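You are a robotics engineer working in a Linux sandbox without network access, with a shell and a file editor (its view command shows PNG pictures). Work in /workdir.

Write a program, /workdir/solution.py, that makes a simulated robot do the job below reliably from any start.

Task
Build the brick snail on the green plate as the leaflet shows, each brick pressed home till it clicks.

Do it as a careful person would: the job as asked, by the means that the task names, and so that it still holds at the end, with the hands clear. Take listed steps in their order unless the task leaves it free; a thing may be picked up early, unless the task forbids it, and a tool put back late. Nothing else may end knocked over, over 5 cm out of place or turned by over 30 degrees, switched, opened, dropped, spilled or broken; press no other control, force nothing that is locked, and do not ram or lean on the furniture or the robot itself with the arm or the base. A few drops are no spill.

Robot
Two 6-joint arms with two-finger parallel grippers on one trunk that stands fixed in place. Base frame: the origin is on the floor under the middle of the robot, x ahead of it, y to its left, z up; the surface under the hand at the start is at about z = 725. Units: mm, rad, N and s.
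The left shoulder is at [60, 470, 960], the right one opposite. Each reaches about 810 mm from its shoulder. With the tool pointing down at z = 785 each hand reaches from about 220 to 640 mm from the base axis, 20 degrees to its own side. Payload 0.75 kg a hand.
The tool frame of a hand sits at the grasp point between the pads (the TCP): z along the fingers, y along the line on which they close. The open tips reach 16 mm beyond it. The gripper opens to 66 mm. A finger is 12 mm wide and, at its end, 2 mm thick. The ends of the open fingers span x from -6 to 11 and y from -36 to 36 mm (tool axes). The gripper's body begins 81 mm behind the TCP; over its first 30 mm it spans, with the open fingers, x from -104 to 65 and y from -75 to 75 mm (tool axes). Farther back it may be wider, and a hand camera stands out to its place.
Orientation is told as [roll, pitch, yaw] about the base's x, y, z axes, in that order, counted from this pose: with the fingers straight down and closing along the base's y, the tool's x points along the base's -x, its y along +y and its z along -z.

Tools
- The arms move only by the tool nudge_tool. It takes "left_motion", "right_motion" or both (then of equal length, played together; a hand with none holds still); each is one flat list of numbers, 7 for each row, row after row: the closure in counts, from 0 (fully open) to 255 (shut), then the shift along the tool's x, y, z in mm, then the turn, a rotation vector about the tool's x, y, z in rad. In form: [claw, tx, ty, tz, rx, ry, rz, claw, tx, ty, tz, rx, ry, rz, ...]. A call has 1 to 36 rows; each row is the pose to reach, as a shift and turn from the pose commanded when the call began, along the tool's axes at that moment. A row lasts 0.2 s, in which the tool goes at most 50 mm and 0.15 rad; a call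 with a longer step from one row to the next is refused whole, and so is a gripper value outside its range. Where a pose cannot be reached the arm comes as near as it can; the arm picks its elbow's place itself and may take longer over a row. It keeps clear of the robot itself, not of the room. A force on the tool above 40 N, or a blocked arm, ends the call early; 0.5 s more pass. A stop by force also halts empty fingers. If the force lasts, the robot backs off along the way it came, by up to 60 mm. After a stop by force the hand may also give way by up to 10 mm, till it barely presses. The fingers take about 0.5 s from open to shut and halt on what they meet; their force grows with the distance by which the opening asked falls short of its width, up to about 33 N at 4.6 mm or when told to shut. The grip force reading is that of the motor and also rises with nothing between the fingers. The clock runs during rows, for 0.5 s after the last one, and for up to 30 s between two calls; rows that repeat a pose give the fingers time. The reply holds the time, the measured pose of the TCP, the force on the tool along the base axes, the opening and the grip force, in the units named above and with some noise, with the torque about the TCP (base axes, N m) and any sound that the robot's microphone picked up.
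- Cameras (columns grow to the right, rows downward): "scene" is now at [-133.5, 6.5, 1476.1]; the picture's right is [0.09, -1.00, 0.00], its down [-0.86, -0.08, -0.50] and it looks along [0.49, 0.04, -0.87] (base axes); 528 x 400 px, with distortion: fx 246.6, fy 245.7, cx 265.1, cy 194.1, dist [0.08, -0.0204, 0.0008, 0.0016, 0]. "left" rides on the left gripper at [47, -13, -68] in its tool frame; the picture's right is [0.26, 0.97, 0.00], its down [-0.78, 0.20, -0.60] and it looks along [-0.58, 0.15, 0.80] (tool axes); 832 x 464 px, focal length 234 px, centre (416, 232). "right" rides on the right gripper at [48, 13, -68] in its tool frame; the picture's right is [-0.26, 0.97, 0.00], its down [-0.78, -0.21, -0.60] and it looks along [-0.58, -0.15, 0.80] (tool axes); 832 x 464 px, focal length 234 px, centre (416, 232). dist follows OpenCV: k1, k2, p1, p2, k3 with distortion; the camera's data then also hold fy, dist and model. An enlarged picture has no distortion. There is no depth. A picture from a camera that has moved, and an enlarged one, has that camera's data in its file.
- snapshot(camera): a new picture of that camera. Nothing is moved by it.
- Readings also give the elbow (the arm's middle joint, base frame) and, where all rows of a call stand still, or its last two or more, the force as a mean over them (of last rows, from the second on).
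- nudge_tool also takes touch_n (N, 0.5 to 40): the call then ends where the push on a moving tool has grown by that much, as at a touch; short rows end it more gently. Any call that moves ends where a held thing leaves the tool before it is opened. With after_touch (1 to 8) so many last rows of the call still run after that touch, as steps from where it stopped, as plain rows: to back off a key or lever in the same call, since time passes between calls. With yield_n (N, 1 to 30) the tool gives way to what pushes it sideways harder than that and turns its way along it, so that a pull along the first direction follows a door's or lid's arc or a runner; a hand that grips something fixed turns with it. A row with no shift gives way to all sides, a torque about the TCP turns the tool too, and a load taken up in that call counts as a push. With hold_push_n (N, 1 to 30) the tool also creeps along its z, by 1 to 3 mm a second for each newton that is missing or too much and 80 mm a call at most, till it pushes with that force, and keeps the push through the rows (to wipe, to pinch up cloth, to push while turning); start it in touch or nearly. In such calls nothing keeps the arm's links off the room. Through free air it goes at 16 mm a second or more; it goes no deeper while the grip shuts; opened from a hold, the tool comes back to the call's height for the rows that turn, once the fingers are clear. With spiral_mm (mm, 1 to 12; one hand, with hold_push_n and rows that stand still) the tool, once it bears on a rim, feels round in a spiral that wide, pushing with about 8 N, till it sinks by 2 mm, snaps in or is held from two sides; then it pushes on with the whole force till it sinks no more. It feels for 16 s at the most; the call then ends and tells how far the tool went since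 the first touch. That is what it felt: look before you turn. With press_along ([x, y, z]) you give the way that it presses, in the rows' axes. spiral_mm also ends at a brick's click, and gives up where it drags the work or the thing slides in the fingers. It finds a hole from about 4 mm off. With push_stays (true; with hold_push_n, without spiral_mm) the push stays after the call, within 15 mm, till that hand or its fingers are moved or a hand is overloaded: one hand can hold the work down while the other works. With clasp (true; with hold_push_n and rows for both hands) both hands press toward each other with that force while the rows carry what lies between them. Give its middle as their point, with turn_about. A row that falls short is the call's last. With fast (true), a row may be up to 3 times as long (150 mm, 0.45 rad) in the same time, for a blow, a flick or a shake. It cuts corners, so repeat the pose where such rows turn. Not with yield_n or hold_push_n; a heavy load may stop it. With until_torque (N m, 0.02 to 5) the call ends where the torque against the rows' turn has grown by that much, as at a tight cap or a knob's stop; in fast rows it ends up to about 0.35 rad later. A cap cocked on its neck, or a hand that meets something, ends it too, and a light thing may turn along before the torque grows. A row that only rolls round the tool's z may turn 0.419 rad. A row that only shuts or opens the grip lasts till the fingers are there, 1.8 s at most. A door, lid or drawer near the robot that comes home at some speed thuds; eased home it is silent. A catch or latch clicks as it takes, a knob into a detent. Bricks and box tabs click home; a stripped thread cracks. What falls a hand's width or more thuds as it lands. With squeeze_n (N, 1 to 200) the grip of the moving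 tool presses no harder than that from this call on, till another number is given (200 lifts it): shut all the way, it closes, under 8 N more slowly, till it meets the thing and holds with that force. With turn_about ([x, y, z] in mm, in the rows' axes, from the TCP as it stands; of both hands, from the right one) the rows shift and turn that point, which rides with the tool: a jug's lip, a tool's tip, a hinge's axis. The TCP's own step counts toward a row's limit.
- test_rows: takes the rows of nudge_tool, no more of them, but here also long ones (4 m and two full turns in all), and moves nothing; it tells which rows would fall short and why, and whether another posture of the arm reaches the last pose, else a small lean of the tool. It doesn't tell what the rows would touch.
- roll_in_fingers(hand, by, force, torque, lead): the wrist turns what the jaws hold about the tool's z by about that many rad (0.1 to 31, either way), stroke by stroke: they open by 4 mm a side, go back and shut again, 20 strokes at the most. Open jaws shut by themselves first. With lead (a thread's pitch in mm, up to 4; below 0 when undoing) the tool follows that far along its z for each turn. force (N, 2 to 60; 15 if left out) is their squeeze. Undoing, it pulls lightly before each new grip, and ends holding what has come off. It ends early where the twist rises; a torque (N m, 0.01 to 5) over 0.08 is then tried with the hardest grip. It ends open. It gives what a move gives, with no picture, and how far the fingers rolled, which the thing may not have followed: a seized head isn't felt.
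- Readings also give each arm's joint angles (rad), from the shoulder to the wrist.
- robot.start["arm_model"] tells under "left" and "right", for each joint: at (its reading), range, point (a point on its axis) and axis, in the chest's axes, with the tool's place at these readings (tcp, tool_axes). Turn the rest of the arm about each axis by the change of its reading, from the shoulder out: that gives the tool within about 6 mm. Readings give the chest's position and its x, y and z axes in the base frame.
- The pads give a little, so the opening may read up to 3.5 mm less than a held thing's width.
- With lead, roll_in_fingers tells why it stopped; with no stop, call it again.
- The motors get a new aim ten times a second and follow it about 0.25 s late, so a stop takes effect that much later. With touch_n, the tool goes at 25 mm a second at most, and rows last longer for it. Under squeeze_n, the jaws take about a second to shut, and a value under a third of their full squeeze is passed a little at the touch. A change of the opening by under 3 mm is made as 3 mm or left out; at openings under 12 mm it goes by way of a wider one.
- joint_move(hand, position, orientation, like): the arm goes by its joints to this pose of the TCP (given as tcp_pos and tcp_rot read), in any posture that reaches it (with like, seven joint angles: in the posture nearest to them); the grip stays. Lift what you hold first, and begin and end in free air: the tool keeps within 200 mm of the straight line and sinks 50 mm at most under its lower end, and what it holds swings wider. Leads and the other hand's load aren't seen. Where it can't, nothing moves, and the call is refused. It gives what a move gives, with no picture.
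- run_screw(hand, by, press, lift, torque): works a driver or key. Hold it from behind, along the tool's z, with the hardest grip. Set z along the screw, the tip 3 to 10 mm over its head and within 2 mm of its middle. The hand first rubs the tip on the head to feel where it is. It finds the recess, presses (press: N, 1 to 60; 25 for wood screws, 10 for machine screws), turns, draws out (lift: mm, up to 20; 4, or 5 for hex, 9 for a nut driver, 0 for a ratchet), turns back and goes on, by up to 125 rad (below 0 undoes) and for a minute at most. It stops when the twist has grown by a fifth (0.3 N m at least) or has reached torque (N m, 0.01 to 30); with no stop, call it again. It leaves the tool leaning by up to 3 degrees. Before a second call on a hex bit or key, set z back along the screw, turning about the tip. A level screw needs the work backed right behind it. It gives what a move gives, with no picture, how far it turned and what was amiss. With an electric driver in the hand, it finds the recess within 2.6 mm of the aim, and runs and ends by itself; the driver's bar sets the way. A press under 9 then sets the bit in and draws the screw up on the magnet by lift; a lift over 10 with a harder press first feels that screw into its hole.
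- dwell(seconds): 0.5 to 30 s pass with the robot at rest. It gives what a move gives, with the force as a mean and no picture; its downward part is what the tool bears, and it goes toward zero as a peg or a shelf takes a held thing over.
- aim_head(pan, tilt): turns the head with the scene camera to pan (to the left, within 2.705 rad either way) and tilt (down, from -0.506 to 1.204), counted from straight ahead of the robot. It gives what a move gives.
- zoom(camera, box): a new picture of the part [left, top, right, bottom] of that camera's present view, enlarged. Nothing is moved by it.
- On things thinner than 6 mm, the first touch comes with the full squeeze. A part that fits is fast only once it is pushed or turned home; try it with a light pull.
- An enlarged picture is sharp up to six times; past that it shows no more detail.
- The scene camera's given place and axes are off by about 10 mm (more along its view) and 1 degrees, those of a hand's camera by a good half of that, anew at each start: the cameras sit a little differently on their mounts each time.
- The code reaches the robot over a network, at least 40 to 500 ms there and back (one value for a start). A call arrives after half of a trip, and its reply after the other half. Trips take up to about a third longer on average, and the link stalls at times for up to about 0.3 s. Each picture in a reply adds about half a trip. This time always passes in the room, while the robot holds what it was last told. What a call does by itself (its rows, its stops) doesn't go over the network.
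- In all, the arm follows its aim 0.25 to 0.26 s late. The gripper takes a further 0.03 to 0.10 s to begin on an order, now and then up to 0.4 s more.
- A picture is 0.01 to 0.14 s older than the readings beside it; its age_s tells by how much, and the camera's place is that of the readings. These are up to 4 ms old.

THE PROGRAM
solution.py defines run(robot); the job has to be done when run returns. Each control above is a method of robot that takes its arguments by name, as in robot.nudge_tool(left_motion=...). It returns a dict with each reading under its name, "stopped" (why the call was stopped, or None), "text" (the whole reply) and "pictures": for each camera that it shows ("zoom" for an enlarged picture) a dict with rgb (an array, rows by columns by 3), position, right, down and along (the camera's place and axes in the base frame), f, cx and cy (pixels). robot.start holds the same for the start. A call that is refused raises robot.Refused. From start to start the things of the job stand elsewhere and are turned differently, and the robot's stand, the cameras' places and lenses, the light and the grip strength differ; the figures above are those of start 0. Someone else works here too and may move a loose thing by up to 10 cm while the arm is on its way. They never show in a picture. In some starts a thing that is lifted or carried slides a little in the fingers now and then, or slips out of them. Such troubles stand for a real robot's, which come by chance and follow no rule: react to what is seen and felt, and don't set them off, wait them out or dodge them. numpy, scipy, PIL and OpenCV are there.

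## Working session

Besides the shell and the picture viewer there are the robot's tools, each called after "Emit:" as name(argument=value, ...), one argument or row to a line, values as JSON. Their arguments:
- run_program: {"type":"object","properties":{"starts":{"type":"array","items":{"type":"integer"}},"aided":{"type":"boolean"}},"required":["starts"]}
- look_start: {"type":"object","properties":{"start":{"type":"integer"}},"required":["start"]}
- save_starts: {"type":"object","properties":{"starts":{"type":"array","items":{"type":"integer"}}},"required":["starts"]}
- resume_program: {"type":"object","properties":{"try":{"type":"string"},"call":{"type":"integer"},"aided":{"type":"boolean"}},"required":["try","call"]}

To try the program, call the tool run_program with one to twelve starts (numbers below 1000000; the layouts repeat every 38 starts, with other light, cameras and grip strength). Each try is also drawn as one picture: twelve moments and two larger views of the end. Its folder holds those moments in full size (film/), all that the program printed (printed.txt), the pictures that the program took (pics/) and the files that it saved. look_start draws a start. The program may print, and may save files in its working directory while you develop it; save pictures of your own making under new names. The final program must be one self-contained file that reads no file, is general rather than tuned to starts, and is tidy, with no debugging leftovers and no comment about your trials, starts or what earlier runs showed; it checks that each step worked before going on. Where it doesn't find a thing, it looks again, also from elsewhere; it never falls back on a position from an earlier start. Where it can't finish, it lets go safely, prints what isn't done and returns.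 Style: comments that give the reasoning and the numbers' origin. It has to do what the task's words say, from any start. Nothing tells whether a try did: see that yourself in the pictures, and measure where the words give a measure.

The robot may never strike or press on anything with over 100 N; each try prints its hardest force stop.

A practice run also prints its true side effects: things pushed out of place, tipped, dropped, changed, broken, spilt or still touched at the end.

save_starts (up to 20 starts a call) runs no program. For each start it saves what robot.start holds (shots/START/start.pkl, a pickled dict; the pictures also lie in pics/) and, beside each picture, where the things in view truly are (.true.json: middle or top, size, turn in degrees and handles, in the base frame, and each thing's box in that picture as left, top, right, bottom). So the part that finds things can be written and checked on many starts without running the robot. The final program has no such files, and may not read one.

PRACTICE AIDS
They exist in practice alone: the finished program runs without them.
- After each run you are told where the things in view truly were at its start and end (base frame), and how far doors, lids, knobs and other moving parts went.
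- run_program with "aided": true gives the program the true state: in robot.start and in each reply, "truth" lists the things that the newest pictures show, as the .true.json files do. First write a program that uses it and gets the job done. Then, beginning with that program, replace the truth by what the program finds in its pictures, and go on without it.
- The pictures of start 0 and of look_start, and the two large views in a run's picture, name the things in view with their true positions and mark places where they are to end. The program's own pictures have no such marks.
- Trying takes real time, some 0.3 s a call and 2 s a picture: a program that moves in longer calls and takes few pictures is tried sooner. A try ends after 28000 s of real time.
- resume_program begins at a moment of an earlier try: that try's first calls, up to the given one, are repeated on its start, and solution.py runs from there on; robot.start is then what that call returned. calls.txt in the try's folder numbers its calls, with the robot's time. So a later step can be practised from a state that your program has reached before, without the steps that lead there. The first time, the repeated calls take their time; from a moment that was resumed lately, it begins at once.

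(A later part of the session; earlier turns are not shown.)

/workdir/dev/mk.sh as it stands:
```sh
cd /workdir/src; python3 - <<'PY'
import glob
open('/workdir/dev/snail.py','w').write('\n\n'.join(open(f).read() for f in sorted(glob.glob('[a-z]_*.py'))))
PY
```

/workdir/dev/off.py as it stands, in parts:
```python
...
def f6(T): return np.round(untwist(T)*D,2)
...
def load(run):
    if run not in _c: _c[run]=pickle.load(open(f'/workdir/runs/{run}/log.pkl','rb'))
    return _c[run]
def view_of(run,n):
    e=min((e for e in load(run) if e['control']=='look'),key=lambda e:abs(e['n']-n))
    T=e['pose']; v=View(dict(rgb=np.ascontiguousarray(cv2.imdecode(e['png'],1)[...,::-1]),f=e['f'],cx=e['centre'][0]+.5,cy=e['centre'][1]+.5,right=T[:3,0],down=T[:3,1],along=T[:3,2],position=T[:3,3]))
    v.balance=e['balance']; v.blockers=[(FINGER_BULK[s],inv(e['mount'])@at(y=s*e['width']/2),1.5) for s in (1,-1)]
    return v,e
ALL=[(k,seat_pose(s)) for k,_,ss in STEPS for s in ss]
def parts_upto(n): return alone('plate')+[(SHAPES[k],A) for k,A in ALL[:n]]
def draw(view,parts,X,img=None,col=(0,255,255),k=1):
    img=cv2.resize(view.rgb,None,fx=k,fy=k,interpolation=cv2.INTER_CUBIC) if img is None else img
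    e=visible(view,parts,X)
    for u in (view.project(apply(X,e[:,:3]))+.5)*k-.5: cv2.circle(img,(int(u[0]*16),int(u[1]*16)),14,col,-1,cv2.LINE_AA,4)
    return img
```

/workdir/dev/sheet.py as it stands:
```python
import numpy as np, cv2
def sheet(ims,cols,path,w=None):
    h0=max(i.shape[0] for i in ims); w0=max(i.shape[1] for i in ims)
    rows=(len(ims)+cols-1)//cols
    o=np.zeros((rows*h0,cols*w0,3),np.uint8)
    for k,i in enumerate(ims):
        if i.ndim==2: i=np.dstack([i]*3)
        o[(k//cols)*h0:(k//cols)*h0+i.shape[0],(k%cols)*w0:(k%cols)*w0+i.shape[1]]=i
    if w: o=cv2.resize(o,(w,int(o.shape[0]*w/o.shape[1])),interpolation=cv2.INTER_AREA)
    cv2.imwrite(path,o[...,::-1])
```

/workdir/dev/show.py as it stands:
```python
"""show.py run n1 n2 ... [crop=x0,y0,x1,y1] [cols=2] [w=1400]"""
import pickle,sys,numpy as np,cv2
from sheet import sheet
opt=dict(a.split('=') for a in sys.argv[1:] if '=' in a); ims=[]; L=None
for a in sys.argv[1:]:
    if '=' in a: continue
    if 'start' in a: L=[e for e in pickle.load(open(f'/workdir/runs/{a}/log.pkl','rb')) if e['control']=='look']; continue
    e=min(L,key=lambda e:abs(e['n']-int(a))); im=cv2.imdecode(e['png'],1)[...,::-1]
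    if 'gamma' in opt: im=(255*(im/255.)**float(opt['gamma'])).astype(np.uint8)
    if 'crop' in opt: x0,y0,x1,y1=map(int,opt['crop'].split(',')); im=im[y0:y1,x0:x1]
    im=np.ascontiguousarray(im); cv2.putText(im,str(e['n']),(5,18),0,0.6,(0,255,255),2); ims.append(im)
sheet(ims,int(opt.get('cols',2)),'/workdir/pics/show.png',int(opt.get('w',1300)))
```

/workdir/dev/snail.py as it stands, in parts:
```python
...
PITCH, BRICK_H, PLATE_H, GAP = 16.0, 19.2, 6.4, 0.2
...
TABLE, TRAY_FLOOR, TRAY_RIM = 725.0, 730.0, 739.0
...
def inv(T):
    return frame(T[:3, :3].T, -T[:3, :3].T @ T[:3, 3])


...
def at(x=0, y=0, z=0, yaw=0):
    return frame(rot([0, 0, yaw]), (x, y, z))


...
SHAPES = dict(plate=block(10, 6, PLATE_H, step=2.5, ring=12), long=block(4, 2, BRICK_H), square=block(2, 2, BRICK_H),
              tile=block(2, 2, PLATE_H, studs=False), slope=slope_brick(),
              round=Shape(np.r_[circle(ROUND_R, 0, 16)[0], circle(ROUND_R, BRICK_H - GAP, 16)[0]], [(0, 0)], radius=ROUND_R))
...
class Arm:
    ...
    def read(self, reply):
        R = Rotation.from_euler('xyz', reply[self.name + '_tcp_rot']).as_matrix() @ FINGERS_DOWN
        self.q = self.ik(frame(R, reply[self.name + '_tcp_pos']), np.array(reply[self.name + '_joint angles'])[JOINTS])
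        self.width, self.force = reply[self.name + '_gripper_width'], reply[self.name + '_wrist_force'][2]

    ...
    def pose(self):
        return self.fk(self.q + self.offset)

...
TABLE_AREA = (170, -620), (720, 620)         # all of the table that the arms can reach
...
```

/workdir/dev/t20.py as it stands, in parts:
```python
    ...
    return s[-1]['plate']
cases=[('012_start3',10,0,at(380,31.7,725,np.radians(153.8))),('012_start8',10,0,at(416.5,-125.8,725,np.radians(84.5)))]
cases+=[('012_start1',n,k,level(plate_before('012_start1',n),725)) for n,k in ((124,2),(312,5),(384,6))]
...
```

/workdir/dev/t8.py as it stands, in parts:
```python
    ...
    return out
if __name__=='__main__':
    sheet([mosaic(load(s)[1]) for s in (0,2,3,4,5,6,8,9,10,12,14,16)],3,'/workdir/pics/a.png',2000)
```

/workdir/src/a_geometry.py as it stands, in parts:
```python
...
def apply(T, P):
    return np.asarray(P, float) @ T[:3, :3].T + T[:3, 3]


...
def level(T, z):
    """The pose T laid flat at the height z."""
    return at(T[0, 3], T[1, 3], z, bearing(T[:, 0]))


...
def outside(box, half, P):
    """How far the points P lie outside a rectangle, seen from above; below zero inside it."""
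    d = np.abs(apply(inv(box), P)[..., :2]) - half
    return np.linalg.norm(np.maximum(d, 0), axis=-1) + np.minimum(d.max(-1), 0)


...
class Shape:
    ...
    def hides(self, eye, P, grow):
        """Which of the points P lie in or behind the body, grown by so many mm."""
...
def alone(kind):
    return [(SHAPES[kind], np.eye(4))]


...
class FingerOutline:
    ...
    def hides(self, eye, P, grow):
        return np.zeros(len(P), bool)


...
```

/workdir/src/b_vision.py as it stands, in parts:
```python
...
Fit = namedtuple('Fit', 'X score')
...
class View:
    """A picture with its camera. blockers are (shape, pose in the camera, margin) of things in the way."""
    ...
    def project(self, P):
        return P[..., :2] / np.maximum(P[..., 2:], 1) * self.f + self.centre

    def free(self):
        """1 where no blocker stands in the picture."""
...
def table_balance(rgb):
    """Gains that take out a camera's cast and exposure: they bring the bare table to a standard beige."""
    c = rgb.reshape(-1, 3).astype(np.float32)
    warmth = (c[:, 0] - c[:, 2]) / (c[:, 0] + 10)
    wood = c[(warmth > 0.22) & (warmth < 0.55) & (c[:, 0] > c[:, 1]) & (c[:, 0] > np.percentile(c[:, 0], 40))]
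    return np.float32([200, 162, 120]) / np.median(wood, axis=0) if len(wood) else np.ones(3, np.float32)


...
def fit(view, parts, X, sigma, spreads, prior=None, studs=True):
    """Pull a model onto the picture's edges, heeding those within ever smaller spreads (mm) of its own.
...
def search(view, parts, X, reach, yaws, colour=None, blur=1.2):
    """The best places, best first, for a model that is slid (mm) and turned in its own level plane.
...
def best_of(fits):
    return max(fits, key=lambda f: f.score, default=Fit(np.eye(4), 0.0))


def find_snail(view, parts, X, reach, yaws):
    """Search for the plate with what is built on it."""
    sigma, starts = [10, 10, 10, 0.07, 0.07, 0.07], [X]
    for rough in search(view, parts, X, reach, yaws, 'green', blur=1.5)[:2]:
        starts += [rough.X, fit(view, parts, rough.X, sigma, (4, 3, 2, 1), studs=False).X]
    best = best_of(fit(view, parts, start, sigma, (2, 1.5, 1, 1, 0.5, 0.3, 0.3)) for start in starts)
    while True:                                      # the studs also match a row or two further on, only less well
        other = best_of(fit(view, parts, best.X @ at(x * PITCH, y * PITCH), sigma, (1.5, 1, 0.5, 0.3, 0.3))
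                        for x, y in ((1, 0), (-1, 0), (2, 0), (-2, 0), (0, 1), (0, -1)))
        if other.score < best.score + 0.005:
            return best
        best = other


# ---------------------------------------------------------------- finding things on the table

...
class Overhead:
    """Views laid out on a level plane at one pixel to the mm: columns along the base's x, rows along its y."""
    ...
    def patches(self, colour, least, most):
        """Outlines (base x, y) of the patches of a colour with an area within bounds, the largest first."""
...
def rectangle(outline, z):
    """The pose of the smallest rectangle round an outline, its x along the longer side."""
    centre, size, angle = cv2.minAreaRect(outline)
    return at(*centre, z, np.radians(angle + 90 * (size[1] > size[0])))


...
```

View /workdir/pics/show.png

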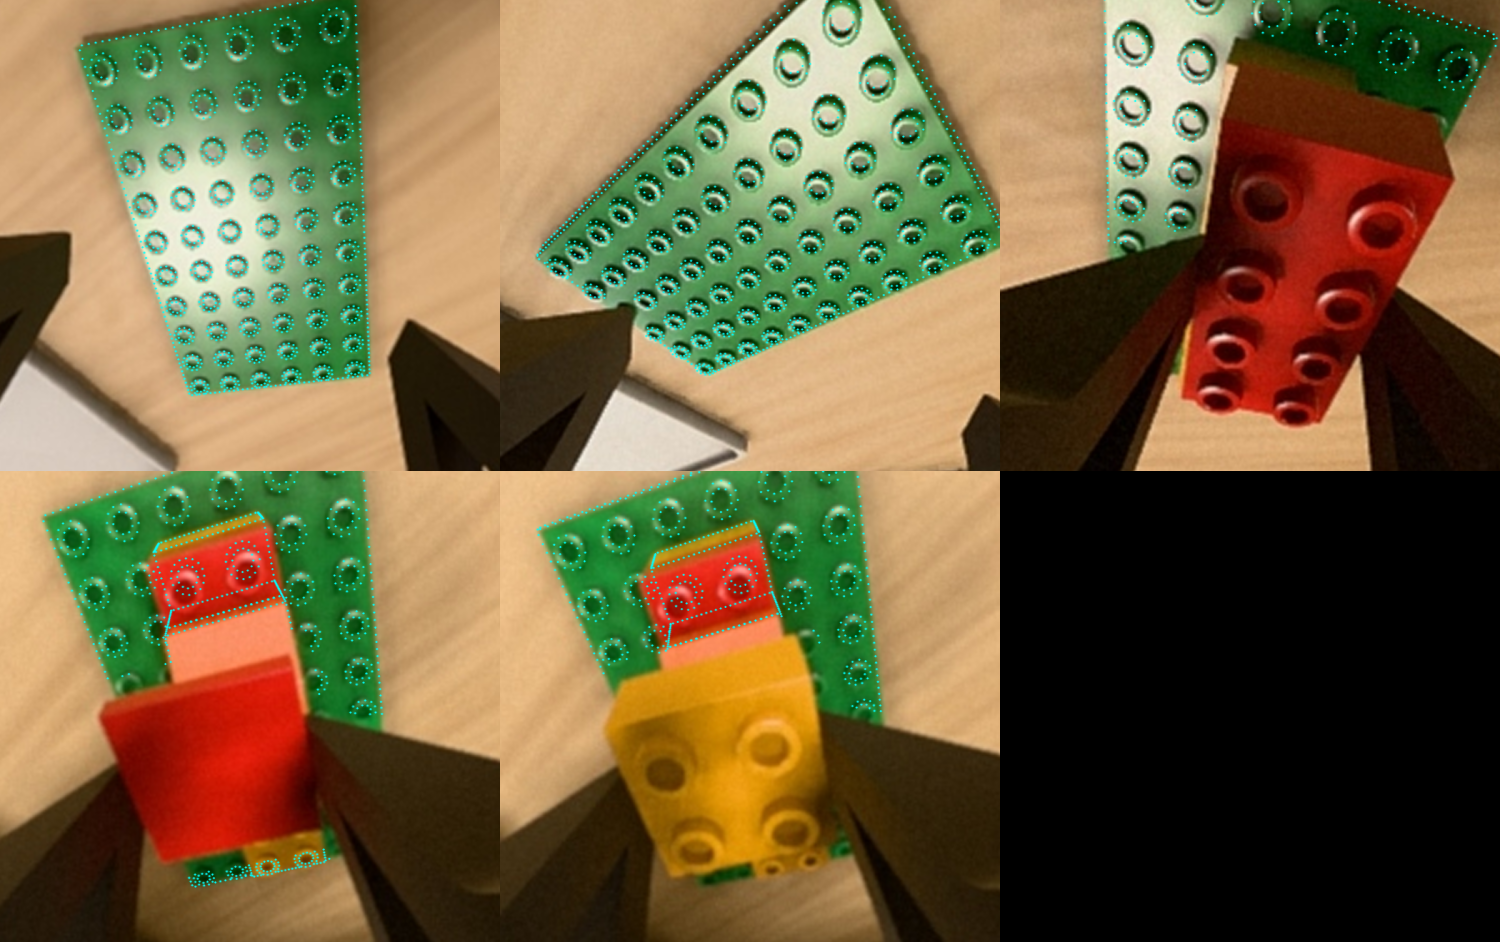

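```bash
cd /workdir/dev && awk -F'[][ ]' '$2>=100 && $2<=212' ../runs/012_start1/printed.txt | grep -v push | cut -c1-180; python3 - <<'E'
from off import *
print([ (e['n'],round(e['f'])) for e in load('012_start1') if e['control']=='look' and 139<=e['n']<215])
E
```

```text
[100 179s]   sight 0.83 0.72 REL [ 0.01  0.    3.64  0.29  0.19 -0.05] F 2.1 plate [328.8 -28.8 725.9  -1.4   0.4 155.7] H [ 0.2  0.2 23.6]
[103 182s]   sight 0.82 0.71 REL [ 0.01  0.01  3.4   0.43  0.3  -0.07] F 8.6 plate [329.2 -29.3 726.   -1.4   0.3 155.7] H [ 0.1  0.2 23.6]
[103 182s]   LANDED True
[105 186s] TEXT ['heard: click']
[111 194s]   inspect 0.82 0.74 [ 0.1  -0.07  0.07  0.04 -0.16  0.05]
[111 194s] PLAN long red left cost 3.8 at [325. 373. 725.] lean [ -5. -11.] yaw -23 spot None real 304
[113 198s]   spy 0.84 [-0.1 -6.   1.2  0.   0.  -1.2]
[116 202s]   spy 0.83 [ 0.7  0.7  0.4  0.   0.  -0.1]
[122 211s]   fetched True 30.4 0.88 [ 0.1 -0.   0.8 -0.3  0.4  0.2]
[139 238s] SURVEY [330.2 -29.7 725.    0.    0.  156.8] [('sqy', 307, -327, 727, 0.78), ('sqy', 319, 172, 726, 0.81), ('lor', 514, 163, 725, 0.76), ('tir', 373, -231, 728, 0.9), ('
[139 238s] PLAN long red left cost 3.9 at [514. 163. 725.] lean [ -5. -11.] yaw -23 spot None real 376
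[141 256s]   spy 0.81 [-2.2 -4.4  1.6  0.   0.  -1.4]
[144 260s]   spy 0.86 [ 0.8  0.4 -0.   0.   0.  -0. ]
[151 270s]   fetched True 30.4 0.86 [ 1.1 -0.   0.7 -0.3  1.5 -0.1]
[153 273s]   sight 0.75 0.86 REL [80.42 -1.55 41.04 -2.55  0.41  2.19] F 1.4 plate [344.7 -35.2 725.2   1.4   1.6 154.6] H [ 3.2  0.  24.9]
[153 273s]   slant [-0.39 -0.22]
[156 282s]   sight 0.79 0.68 REL [-10.7   -3.09  23.2    2.18  -0.5   -0.39] F 2.3 plate [346.7 -32.1 725.   -0.5  -1.1 155.2] H [ 3.2  0.1 24.8]
[159 286s]   sight 0.79 0.66 REL [-9.99 -4.64 27.33  0.27  0.3   0.22] F -1.1 plate [346.6 -32.2 725.   -0.5  -1.4 155.2] H [ 3.2  0.1 24.9]
[161 289s]   sight 0.80 0.66 REL [-4.96 -2.58 16.87  0.32  0.55  0.2 ] F -1.8 plate [346.2 -32.4 725.   -0.3  -1.3 155.2] H [ 3.2  0.1 24.8]
[163 291s]   sight 0.79 0.77 REL [-1.95 -1.56  9.11  0.   -0.63 -0.1 ] F -1.0 plate [346.5 -32.8 726.2  -1.9  -0.5 155.5] H [ 3.2  0.1 24.8]
[165 293s]   sight 0.78 0.77 REL [-1.51 -0.02  9.13  0.02 -0.49 -0.07] F -1.1 plate [346.4 -33.  726.3  -1.9  -0.4 155.5] H [ 3.2  0.2 24.8]
[167 295s]   sight 0.78 0.77 REL [-1.42  0.78  7.79  0.22 -0.34 -0.1 ] F -0.7 plate [346.8 -32.8 726.3  -2.   -0.4 155.5] H [ 3.2  0.2 24.8]
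[169 298s]   sight 0.78 0.77 REL [-0.16  0.11  3.57  0.17 -0.35 -0.16] F -0.5 plate [346.  -32.3 726.2  -1.9  -0.4 155.5] H [ 3.2  0.1 24.9]
[172 301s]   sight 0.78 0.77 REL [-0.18  0.09  3.15  0.29 -0.09 -0.14] F 5.4 plate [345.9 -32.3 726.3  -1.9  -0.5 155.5] H [ 3.2  0.2 24.9]
[172 301s]   LANDED True
[175 306s] TEXT ['heard: click']
[181 314s]   inspect 0.77 0.69 [ 0.15  0.04  0.27 -0.   -0.54  0.08]
[182 320s] PLAN slope orange right cost 0.0 at [ 368. -298.  727.] lean [ 0. -0.] yaw -92 spot None real 493
[184 324s]   spy 0.61 [  8.8 -18.5   2.2   0.    0.   -1.4]
[187 328s]   spy 0.78 [-0.4 -0.3  0.1  0.   0.   0.1]
[193 337s]   fetched True 30.4 0.84 [-0.8 -0.1  0.3 -0.1  0.8  0.2]
[195 341s]   sight 0.76 0.87 REL [-50.2    4.83  39.83   0.06  -1.87   0.05] F 0.5 plate [328.5 -30.  725.5   0.4  -0.  155.8] H [ 0.6  0.2 24.4]
[195 341s]   slant [ 0.22 -0.39]
[198 349s]   sight 0.76 0.62 REL [ 7.21 -7.8  21.07 -0.24  0.55  0.32] F 2.0 plate [328.  -31.7 725.7   0.4  -0.1 155.8] H [ 0.9  0.4 24.4]
[200 352s]   sight 0.72 0.61 REL [ 2.21 -4.87 14.58 -1.11  0.72  0.41] F 2.1 plate [328.1 -31.7 725.6   0.3  -0.  155.8] H [ 0.8  0.  24.6]
[202 354s]   sight 0.73 0.62 REL [ 1.   -1.92  9.86 -0.58  0.34  0.36] F 1.2 plate [327.8 -31.5 725.7   0.5  -0.3 155.8] H [ 0.9  0.3 24.3]
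[204 356s]   sight 0.79 0.64 REL [ 0.17  0.32  8.02 -0.21  0.43  0.64] F 1.1 plate [328.  -31.5 725.5   0.4  -0.3 155.8] H [ 1.   0.5 24.1]
[206 358s]   sight 0.77 0.64 REL [ 0.28  1.09  6.08 -0.04  0.28  0.49] F 2.9 plate [328.1 -31.7 725.5   0.4  -0.3 155.8] H [ 1.   0.5 24. ]
[208 361s]   sight 0.79 0.64 REL [0.55 2.31 5.6  0.45 0.36 0.47] F 1.8 plate [328.2 -31.6 725.7   0.3  -0.1 155.8] H [ 1.   0.5 24.1]
[210 363s]   sight 0.78 0.63 REL [0.43 1.27 4.31 0.4  0.38 0.49] F 9.0 plate [328.3 -31.6 725.4   0.2  -0.2 155.8] H [ 1.   0.5 24.1]
[210 363s]   LANDED False
[211 365s]   slant [ 0.22 -0.39]
[(141, 234), (144, 475), (151, 488), (153, 234), (156, 293), (159, 302), (161, 293), (163, 287), (165, 284), (167, 283), (169, 279), (172, 276), (181, 339), (184, 234), (187, 472), (193, 462), (195, 234), (198, 288), (200, 286), (202, 277), (204, 274), (206, 271), (208, 270), (210, 266), (214, 286)]
```

```bash
cd /workdir/dev && python3 show.py 012_start1 153 156 163 181 cols=2
```

```text
(no output)
```

View /workdir/pics/show.png

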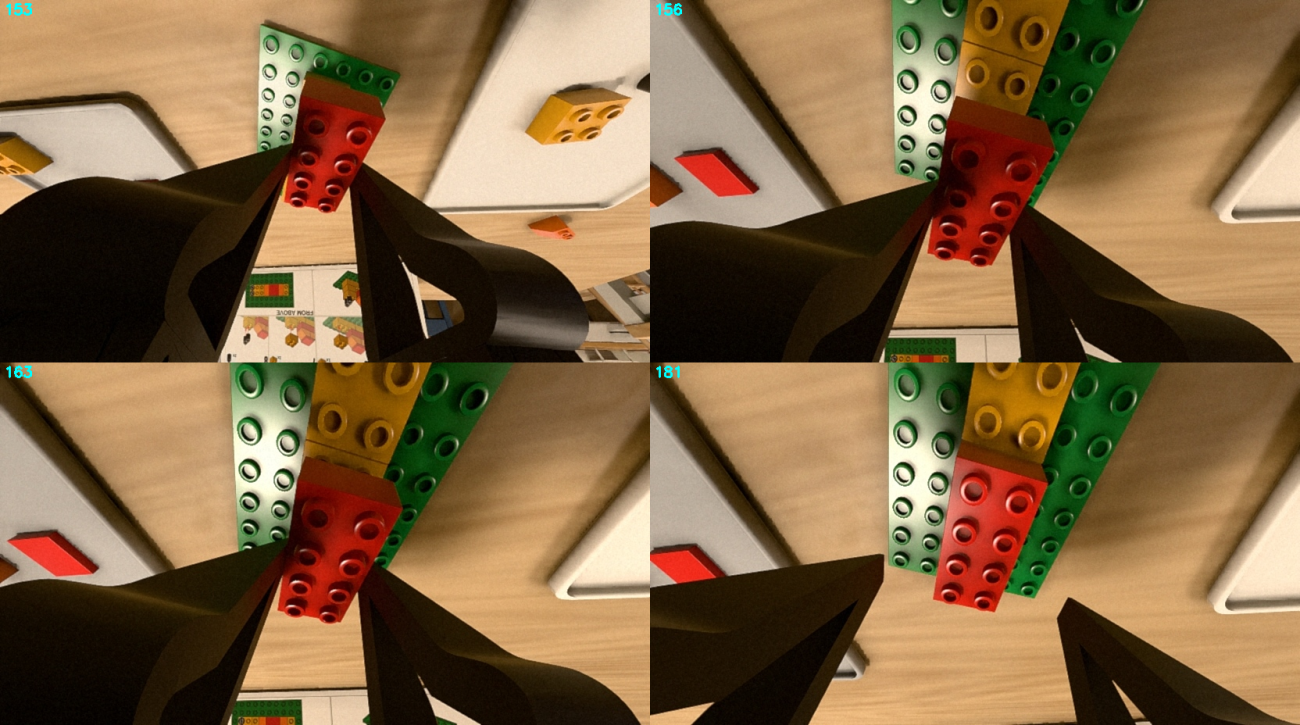

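```bash
cd /workdir/dev && ls ../runs/012_start0/pics | head -20; cat t10.py; cat sheet.py
```

```text
000_left.json
000_left.png
000_right.json
000_right.png
000_scene.json
000_scene.png
005_scene.json
005_scene.png
006_zoom.json
006_zoom.png
007_zoom.json
007_zoom.png
008_zoom.json
008_zoom.png
011_left.json
011_left.png
012_left.json
012_left.png
import sys,glob,pickle,time
from snail import *
from vis import KIND
from sheet import sheet
np.set_printoptions(suppress=True,linewidth=220,precision=1)
ims=[]
for s in (0,2,3,4,5,6,8,9,10,12,14,16):
    L=pickle.load(open(f'/workdir/runs/010_start{s}/log.pkl','rb')); P=[e for e in L if e['kind']=='pic']
    views=[View(e['pic']) for e in P[1:]]; bal=table_balance(np.vstack([v.rgb for v in views]))
    for v in views: v.balance=bal
    t=time.time(); above=Overhead(views,(170,-620),(720,620),TRAY_RIM); W=find_plate(above,alone("plate"),None)
    for v in views: v.pose=raised(v.pose,TABLE-W[2,3])
    W=level(W,TABLE); above=Overhead(views,(170,-620),(720,620),TRAY_RIM)
    F=find_bricks(above,list(KINDS_OF),W); t=time.time()-t
    TR=[x for x in P[0]['truth'] if x['name'] in KIND]; pl=[x for x in P[0]['truth'] if 'plate' in x['name']][0]
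    off=W[:2,3]-pl['centre'][:2]
    out=[];used=set()
    for x in TR:
        d=[np.linalg.norm(b.pose[:2,3]-off-x['centre'][:2]) for b in F]; i=int(np.argmin(d)); b=F[i]; used.add(i)
        ok=(b.kind,b.colour)==KIND[x['name']] and d[i]<25
        per=np.degrees(TURN_OF_SYMMETRY[b.kind]); dy=(np.degrees(bearing(b.pose[:,0]))-x['yaw']+per/2)%per-per/2
        out.append('%s%s %.2f d%d y%d'%('' if ok else 'WRONG ',KIND[x['name']][0][:2],b.score,d[i],0 if b.kind=='round' else dy))
    print(s,'%.1fs'%t,'off',off,W[2,3].round(),lean_and_yaw(W@frame(FINGERS_DOWN))[0]*57.3); print('   ',' | '.join(out))
    print('    extra',[(b.kind,b.pose[:2,3].round().tolist(),round(b.score,2)) for i,b in enumerate(F) if i not in used and b.score>0.35])
    im=np.dstack([above.room('wood')*4,above.room('pale')*4,above.tone[...,1]]).clip(0,255).astype(np.uint8)
    ims.append(np.ascontiguousarray(im.transpose(1,0,2)[::-2,::-2]))
sheet(ims,3,'/workdir/pics/over.png',1500)
import numpy as np, cv2
def sheet(ims,cols,path,w=None):
    h0=max(i.shape[0] for i in ims); w0=max(i.shape[1] for i in ims)
    rows=(len(ims)+cols-1)//cols
    o=np.zeros((rows*h0,cols*w0,3),np.uint8)
    for k,i in enumerate(ims):
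        if i.ndim==2: i=np.dstack([i]*3)
        o[(k//cols)*h0:(k//cols)*h0+i.shape[0],(k%cols)*w0:(k%cols)*w0+i.shape[1]]=i
    if w: o=cv2.resize(o,(w,int(o.shape[0]*w/o.shape[1])),interpolation=cv2.INTER_AREA)
    cv2.imwrite(path,o[...,::-1])
```

```bash
cd /workdir/dev && cat > t21.py <<'E'
from off import *
import json,glob,sys
def pic(path):
    j=json.load(open(path+'.json')); j['rgb']=np.ascontiguousarray(cv2.imread(path+'.png')[...,::-1]); return j
def scene_views(run,k=0):
    z=[p[:-4] for p in sorted(glob.glob(f'/workdir/runs/{run}/pics/*_zoom.png'))]
    views=[View(pic(p)) for p in z[:3]]; bal=table_balance(np.vstack([v.rgb for v in views]))
    for v in views: v.balance=bal
    return views
if __name__=='__main__':
    ims=[]
    for run in ['012_start0','012_start1','012_start3','012_start5','012_start8','012_start12']:
        views=scene_views(run); above=Overhead(views,*TABLE_AREA,TABLE+PLATE_H)
        for o in above.patches('green',2000,30000):
            box=rectangle(o,TABLE); v=above.view_of(box[:3,3]); f=find_snail(v,alone('plate'),inv(v.pose)@box,20,np.radians([-4,0,4]))
            print(run,int(cv2.contourArea(o)),f6(box),'%.2f'%f.score,f6(v.pose@f.X))
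            if run=='012_start0': ims.append(draw(v,alone('plate'),f.X,k=2))
    sheet(ims,2,'/workdir/pics/show.png',1500)
E
cat ../runs/012_start0/pics/006_zoom.json; python3 t21.py
```

```text
{"position": [-125.5, -0.0, 1484.1], "right": [0.0001, -1.0, 0.0], "down": [-0.8131, -0.0001, -0.5822], "along": [0.5822, 0.0001, -0.8131], "f": 799.1, "cx": 533.4, "cy": 195.6, "age_s": 0.034}012_start0 16956 [562.44 584.29 725.     0.     0.     0.43] 0.53 [175.27 589.68 735.03   3.32   1.34   1.98]
012_start0 15801 [ 353.17 -111.24  725.      0.      0.     13.82] 0.51 [ 348.46 -110.02  732.39   -1.54    0.05   13.48]
012_start0 4297 [ 683.5  -325.5   725.      0.      0.     90.01] 0.26 [ 688.   -296.93  720.84   -2.08   -0.05   94.13]
012_start0 2383 [ 663.91 -112.31  725.      0.      0.     86.86] 0.23 [666.17 -85.95 719.43  -2.52   5.49  90.12]
012_start1 15687 [308.45 -29.22 725.     0.     0.   156.55] 0.58 [302.98 -29.34 734.77   0.96  -0.13 156.6 ]
012_start1 9022 [ 678.5  -191.    725.      0.      0.     90.01] 0.29 [ 675.94 -209.89  727.03   -7.64    5.56   86.27]
012_start1 7226 [560.   604.5  725.     0.     0.   180.01] 0.26 [ 409.1   631.    736.98   -3.4     5.69 -178.34]
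012_start1 2372 [655.88  23.81 725.     0.     0.    86.31] 0.23 [657.59  51.31 720.7   -2.79   5.46  89.42]
012_start3 15630 [382.2   32.04 725.     0.     0.   153.22] 0.55 [380.01  31.74 728.55   1.46  -2.13 153.78]
012_start3 4302 [684.5  -70.   725.     0.     0.    90.01] 0.28 [689.41 -70.32 723.66  -3.49   1.22  91.57]
012_start3 2426 [681.43 141.33 725.     0.     0.    68.2 ] 0.21 [672.82 129.08 723.23   0.06   5.22  65.  ]
012_start5 15931 [443.9  -57.11 725.     0.     0.   165.42] 0.58 [441.96 -57.01 727.98  -1.21   0.84 165.36]
012_start5 8856 [594.   598.5  725.     0.     0.   180.01] 0.22 [ 468.77  629.99  723.15   -2.98   -2.68 -178.17]
012_start5 4057 [ 696.   -188.    725.      0.      0.     90.01] 0.31 [ 696.43 -207.41  738.08   -8.23    2.38   84.88]
012_start5 2331 [695.    25.   725.     0.     0.    90.01] 0.24 [700.43  65.13 721.8   -1.66   3.6   87.75]
012_start8 14573 [ 402.67 -122.65  725.      0.      0.     84.81] 0.55 [ 416.53 -125.78  705.69    0.74    0.9    84.5 ]
012_start8 10698 [ 676.5  -189.08  725.      0.      0.     74.33] 0.29 [ 661.87 -163.03  730.03   -3.21   -1.61   73.7 ]
012_start12 15890 [ 441.44 -129.47  725.      0.      0.    144.1 ] 0.55 [ 438.1  -129.    729.73    0.22    1.22  144.05]
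012_start12 12678 [ 654.91 -283.14  725.      0.      0.     84.48] 0.30 [ 628.91 -294.59  734.89   -8.54    1.12   78.74]
012_start12 2483 [667.42 -66.13 725.     0.     0.    58.  ] 0.21 [660.86 -91.18 725.62   2.41   5.21  54.26]
```

View /workdir/pics/show.png

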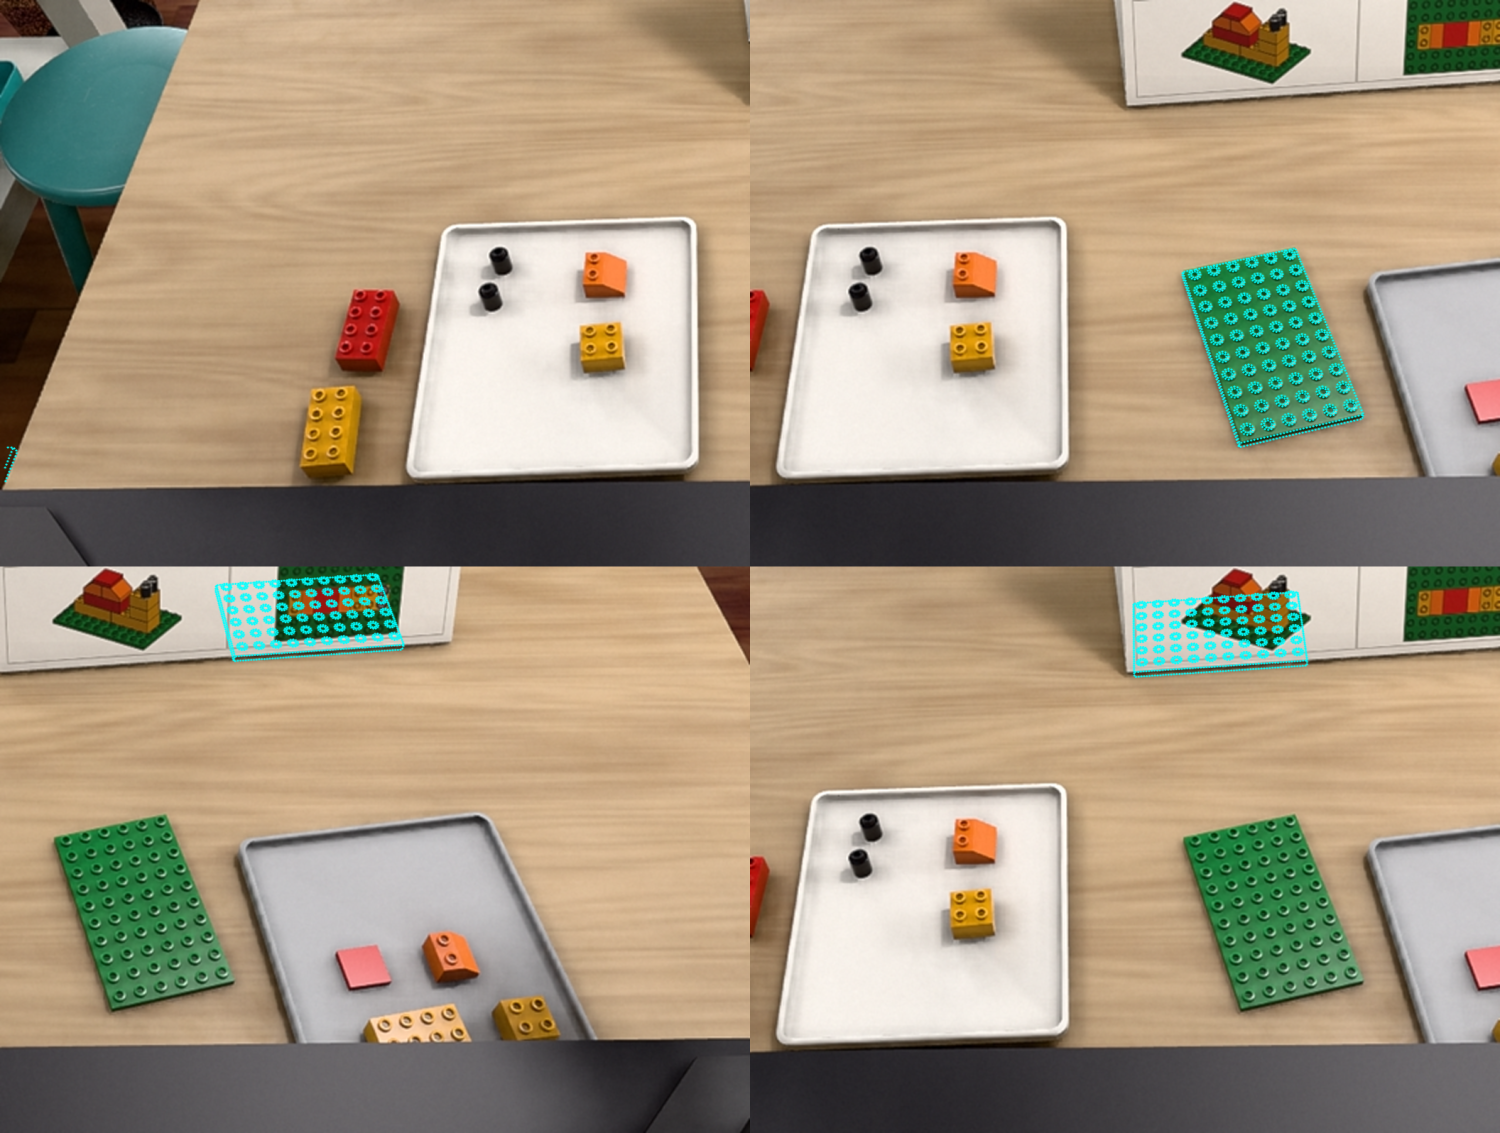

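```bash
cd /workdir && python3 - <<'E'
import re
p='src/b_vision.py'; s=open(p).read()
a=s.index('def find_snail('); b=s.index('# ---------------------------------------------------------------- finding things on the table')
s=s[:a]+'''def count_studs(view, parts, X):
    """The model moved to the right row of studs, and how many studs' worth of green the picture shows on it there.

    Edges match nearly as well a row or two further on, but then green is left outside the plate's outline, or warm
    colour (table, bricks) gets inside it. Glare and blocked spots count for neither; in doubt the model stays."""
    x, y = np.meshgrid(np.arange(-126, 127, 4.0), np.arange(-78, 79, 4.0))            # 16 samples to a stud
    P = np.c_[x.ravel(), y.ravel(), np.full(x.size, PLATE_H)]
    uv = view.project(apply(X, P)).round().astype(int)
    seen = (apply(X, P)[:, 2] > 15) & (uv >= 0).all(1) & (uv < view.size).all(1)
    P, (column, row), eye = P[seen], uv[seen].T, inv(X)[:3, 3]
    r, g, _ = (view.tone[row, column] * view.balance).T
    lead = (g - r) / (g + r + 20)                                                       # -0.1 for the table
    green = np.sign(lead) * np.clip((np.abs(lead) - 0.02) / 0.05, 0, 1) * view.free()[row, column] / 16

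    def shown(move):
        bare = outside(move, SHAPES['plate'].half, P) < 0
        for shape, A in parts[1:]:
            bare[bare] = ~shape.hides(apply(inv(move @ A), eye), apply(inv(move @ A), P[bare]), 0)
        return green[bare].sum()

    moves = [at(i * PITCH, j * PITCH) for i in range(-3, 4) for j in range(-2, 3)]
    move = max(moves, key=lambda move: shown(move) - 0.6 * np.abs(move[:2, 3]).sum() / PITCH)
    return X @ move, shown(move)


def find_snail(view, parts, X, reach, yaws):
    """Search for the plate with what is built on it. A fit to less than five studs' worth of green is worth less."""
    sigma, starts, fits = [10, 10, 10, 0.07, 0.07, 0.07], [X], []
    for rough in search(view, parts, X, reach, yaws, 'green', blur=1.5)[:2]:
        starts += [rough.X, fit(view, parts, rough.X, sigma, (4, 3, 2, 1), studs=False).X]
    for start in starts:
        counted, green = count_studs(view, parts, fit(view, parts, start, sigma, (2, 1.5, 1, 1, 0.5)).X)
        found = fit(view, parts, counted, sigma, (1.5, 1, 0.5, 0.3, 0.3))
        fits.append(Fit(found.X, found.score * min(green / 5, 1)))
    return best_of(fits)


'''+s[b:]
open(p,'w').write(s)
E
sh dev/mk.sh; cd dev; python3 t21.py; cat > t22.py <<'E'
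from off import *
import time,sys
def margins(view,parts,X):
    x, y = np.meshgrid(np.arange(-126, 127, 4.0), np.arange(-78, 79, 4.0))
    P = np.c_[x.ravel(), y.ravel(), np.full(x.size, PLATE_H)]
    uv = view.project(apply(X, P)).round().astype(int)
    seen = (apply(X, P)[:, 2] > 15) & (uv >= 0).all(1) & (uv < view.size).all(1)
    P, (column, row), eye = P[seen], uv[seen].T, inv(X)[:3, 3]
    r, g, _ = (view.tone[row, column] * view.balance).T
    lead = (g - r) / (g + r + 20)
    green = np.sign(lead) * np.clip((np.abs(lead) - 0.02) / 0.05, 0, 1) * view.free()[row, column] / 16
    def shown(move):
        bare = outside(move, SHAPES['plate'].half, P) < 0
        for shape, A in parts[1:]:
            bare[bare] = ~shape.hides(apply(inv(move @ A), eye), apply(inv(move @ A), P[bare]), 0)
        return green[bare].sum()
    s0=shown(np.eye(4))
    return s0,np.array([s0-shown(at(i*16,j*16)) for i,j in ((1,0),(-1,0),(0,1),(0,-1))])
if __name__=='__main__':
  for run in sys.argv[1:]:
    L=load(run); last=None
    for i,s in enumerate(L):
        if s['control']!='sight': continue
        v,e=view_of(run,s['n']); k=[j for j,(kk,A) in enumerate(ALL) if np.allclose(A,s['seat'])][0]
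        if not (v.f<240 or (last is not None and last<240)): last=v.f; continue
        last=v.f
        v.blockers.append((SHAPES[e['load'][0]],inv(e['mount'])@e['load'][2],2.5))
        t=time.time()
        if v.f<240:
            f=find_snail(v,parts_upto(k),inv(v.pose)@level(s['plate'],725)@at(7,-6),40,np.radians([-5,0,5])); X=f.X
            txt='%.2f %s %.1fs'%(f.score,f6(inv(s['plate'])@v.pose@X)[:3],time.time()-t)
        else: X=inv(v.pose)@s['plate']; txt=''
        s0,m=margins(v,parts_upto(k),X)
        print(run,s['n'],k,'wide' if v.f<240 else '    ','green %.1f'%s0,m.round(1),txt)
E
python3 t22.py 012_start1 012_start5 012_start12
```

```text
012_start0 16956 [562.44 584.29 725.     0.     0.     0.43] 0.09 [589.44 599.99 722.4    1.64   1.17   1.69]
012_start0 15801 [ 353.17 -111.24  725.      0.      0.     13.82] 0.52 [ 347.65 -109.83  733.61   -1.64    0.21   13.41]
012_start0 4297 [ 683.5  -325.5   725.      0.      0.     90.01] 0.23 [ 699.92 -350.22  725.92   -9.5     2.68   80.1 ]
012_start0 2383 [ 663.91 -112.31  725.      0.      0.     86.86] -0.65 [ 662.09 -110.9   726.21    1.68    0.77   89.73]
012_start1 15687 [308.45 -29.22 725.     0.     0.   156.55] 0.58 [302.91 -29.33 734.87   0.97  -0.11 156.6 ]
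012_start1 9022 [ 678.5  -191.    725.      0.      0.     90.01] 0.21 [ 695.4  -195.81  724.42  -10.52    1.34   86.72]
012_start1 7226 [560.   604.5  725.     0.     0.   180.01] 0.08 [585.37 638.79 724.6   -6.09  -1.75 177.  ]
012_start1 2372 [655.88  23.81 725.     0.     0.    86.31] -0.69 [655.71  23.57 723.28  -0.98   4.44  84.64]
012_start3 15630 [382.2   32.04 725.     0.     0.   153.22] 0.55 [379.79  31.74 728.86   1.55  -2.14 153.79]
012_start3 4302 [684.5  -70.   725.     0.     0.    90.01] 0.27 [700.86 -90.16 729.53  -4.7   -0.06  90.83]
012_start3 2426 [681.43 141.33 725.     0.     0.    68.2 ] -0.66 [667.13 148.41 722.46   0.34   8.27  73.28]
012_start5 15931 [443.9  -57.11 725.     0.     0.   165.42] 0.58 [441.52 -56.96 728.52  -1.12   0.87 165.37]
012_start5 8856 [594.   598.5  725.     0.     0.   180.01] 0.09 [641.12 633.37 723.15  -2.1   -3.95 179.41]
012_start5 4057 [ 696.   -188.    725.      0.      0.     90.01] 0.17 [ 713.47 -208.73  737.44   -8.89   -0.29   85.36]
012_start5 2331 [695.    25.   725.     0.     0.    90.01] -0.43 [737.43  35.86 718.78  -0.17  -0.14  90.15]
012_start8 14573 [ 402.67 -122.65  725.      0.      0.     84.81] 0.56 [ 418.21 -126.12  703.32    0.49    0.81   84.5 ]
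012_start8 10698 [ 676.5  -189.08  725.      0.      0.     74.33] 0.26 [ 674.19 -210.34  720.25   -0.54   -6.18   77.91]
012_start12 15890 [ 441.44 -129.47  725.      0.      0.    144.1 ] 0.55 [ 437.51 -128.84  730.52    0.33    1.21  144.08]
012_start12 12678 [ 654.91 -283.14  725.      0.      0.     84.48] 0.28 [ 641.57 -297.1   736.1    -8.21    0.92   78.31]
012_start12 2483 [667.42 -66.13 725.     0.     0.    58.  ] -0.76 [657.09 -63.32 720.44  -3.02   2.67  60.39]
012_start1 33 0 wide green 13.8 [ 7.5 10.4  6.4 10. ] 0.69 [-2.09 -0.49 -0.67] 0.3s
012_start1 36 0      green 24.8 [10.9  8.9 10.9  8.9] 
012_start1 87 1 wide green 13.0 [ 8.3  7.9 11.6 10.1] 0.63 [-1.87 -0.6   0.59] 0.4s
012_start1 90 1      green 14.4 [ 6.8  7.3 14.5 13.4] 
012_start1 153 2 wide green 9.4 [8.  5.6 9.3 5.5] 0.53 [17.22  1.87 -1.53] 0.6s
012_start1 156 2      green 10.6 [-0.2  0.  15.2 15.5] 
012_start1 195 3 wide green 20.5 [ 5.9  9.9 19.8 20.8] 0.57 [0.83 0.18 0.14] 0.7s
012_start1 198 3      green 15.8 [ 1.8 -0.3 21.3 22. ] 
012_start1 272 4 wide green 19.9 [11.1 10.2 19.  21.3] 0.64 [-2.32 -0.39 -0.81] 0.8s
012_start1 275 4      green 14.6 [ 5.7  0.9 20.9 25.4] 
012_start1 342 5 wide green 17.2 [10.6  8.8 18.5 15.3] 0.54 [-0.89 -0.65 -0.21] 0.8s
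012_start1 345 5      green 17.3 [ 8.1  1.6 25.2 19.6] 
012_start1 414 6 wide green 16.6 [11.1 10.  16.8 14.2] 0.56 [-0.42 -0.13 -0.18] 0.9s
012_start1 417 6      green 11.1 [ 1.6  2.9 18.4 12.7] 
012_start1 451 7 wide green 11.3 [ 9.6 10.  13.6 11.7] 0.66 [-1.04 -0.46  0.08] 1.0s
012_start1 454 7      green 13.0 [10.6  9.2 17.1 14.8] 
012_start1 499 8 wide green 19.6 [10.6 11.1 17.5 21.4] 0.57 [-2.65  0.66  0.48] 1.7s
012_start1 502 8      green 23.7 [12.  11.7 19.3 20.4] 
012_start1 534 9 wide green 22.7 [12.6 12.9 18.9 23.9] 0.56 [-0.64  0.15  0.31] 1.4s
012_start1 537 9      green 21.8 [ 9.6 10.2 19.9 22.8] 
012_start5 35 0 wide green 20.1 [ 9.  11.2  8.7  7.6] 0.65 [-1.61 -1.05 -0.8 ] 0.4s
012_start5 38 0      green 26.2 [10.2  9.6  9.9  7.4] 
012_start5 79 1 wide green 10.1 [6.  5.2 6.5 8.2] 0.70 [ 2.92 -2.11  1.4 ] 0.5s
012_start5 82 1      green 15.3 [ 5.6  5.7  9.5 10.9] 
012_start5 117 2 wide green 16.4 [ 6.9  6.1 15.2  9.7] 0.70 [ 0.33 -1.69  0.73] 0.6s
012_start5 120 2      green 17.2 [ 1.1  0.  21.  19.2] 
012_start5 156 3 wide green 19.5 [10.6 11.6 18.4 16. ] 0.61 [-0.92 -0.23 -0.24] 0.7s
012_start5 159 3      green 23.4 [12.  11.9 23.  20.6] 
012_start5 196 4 wide green 21.3 [ 6.1  7.6 18.1 14.4] 0.69 [ 0.58 -0.92  0.17] 0.8s
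012_start5 199 4      green 20.8 [ 2.   2.  28.1 25.5] 
012_start5 233 5 wide green 19.2 [11.3 11.4 19.1 17.2] 0.61 [-0.29 -0.07 -0.03] 0.9s
012_start5 236 5      green 19.8 [12.2 12.2 22.7 19. ] 
012_start5 271 6 wide green 17.7 [11.9 11.7 16.8 15.9] 0.75 [-0.23 -0.13  0.09] 0.9s
012_start5 274 6      green 12.0 [ 2.1  2.4 17.6 14. ] 
012_start5 341 7 wide green 14.7 [ 8.5  8.2 15.3 10.8] 0.67 [ 0.18 -0.2   0.09] 1.0s
012_start5 344 7      green 17.2 [ 8.7  9.  17.9 15.8] 
012_start5 379 8 wide green 19.9 [11.7 10.9 15.8 18.6] 0.59 [1.48 0.16 0.74] 1.2s
012_start5 382 8      green 16.7 [ 9.1 10.7 14.2 11.5] 
012_start5 434 9 wide green 20.2 [12.9 12.7 17.1 20.4] 0.58 [ 0.   -0.8  -0.09] 1.4s
012_start5 437 9      green 11.9 [ 9.2  9.2 12.9 10. ] 
012_start12 33 0 wide green 17.6 [10.   9.7  9.4  9.5] 0.73 [-0.04 -1.01 -0.33] 0.5s
012_start12 36 0      green 26.2 [ 9.7 10.2  8.7  9.1] 
012_start12 103 1 wide green 17.6 [11.1 10.8 13.3 11.6] 0.74 [-0.14 -0.7  -0.09] 0.4s
012_start12 106 1      green 16.8 [ 0.9  3.1 14.4 17.1] 
012_start12 170 2 wide green 14.8 [ 7.7  8.2 12.7 12.8] 0.81 [ 0.15 -0.48  0.07] 0.5s
012_start12 173 2      green 17.1 [ 9.6  4.3 15.2 12.4] 
012_start12 209 3 wide green 19.3 [ 9.6 10.1 19.4 20.9] 0.68 [ 0.54  0.73 -0.12] 0.7s
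012_start12 212 3      green 17.4 [ 1.7  0.6 24.  24.6] 
012_start12 282 4 wide green 21.3 [11.3 11.1 21.9 19.7] 0.70 [-0.15 -0.8  -0.  ] 0.8s
012_start12 285 4      green 18.8 [ 7.5  2.6 26.7 23.4] 
012_start12 363 5 wide green 19.2 [11.2  9.7 20.3 19.3] 0.74 [-0.14  0.28  0.04] 0.9s
012_start12 366 5      green 20.6 [11.8  6.7 22.2 20. ] 
012_start12 458 6 wide green 17.9 [10.9  8.6 19.2 17.5] 0.76 [-0.06  0.37 -0.01] 0.9s
012_start12 461 6      green 10.4 [ 2.8  3.1 16.1 12.2] 
012_start12 526 7 wide green 18.2 [10.5  8.8 19.2 17.6] 0.77 [-0.24  0.39  0.04] 1.0s
012_start12 529 7      green 15.9 [ 1.9  3.9 23.4 19.9] 
012_start12 607 8 wide green 25.5 [13.5 13.3 25.7 20.5] 0.65 [-0.85 -0.25  0.29] 1.8s
012_start12 610 8      green 18.4 [10.2  9.9 15.4 15.3] 
012_start12 683 9 wide green 24.3 [12.3 12.5 22.6 19.8] 0.64 [-0.09  0.87  0.01] 1.3s
012_start12 686 9      green 19.3 [ 6.6  6.5 13.4 16.5] 
```

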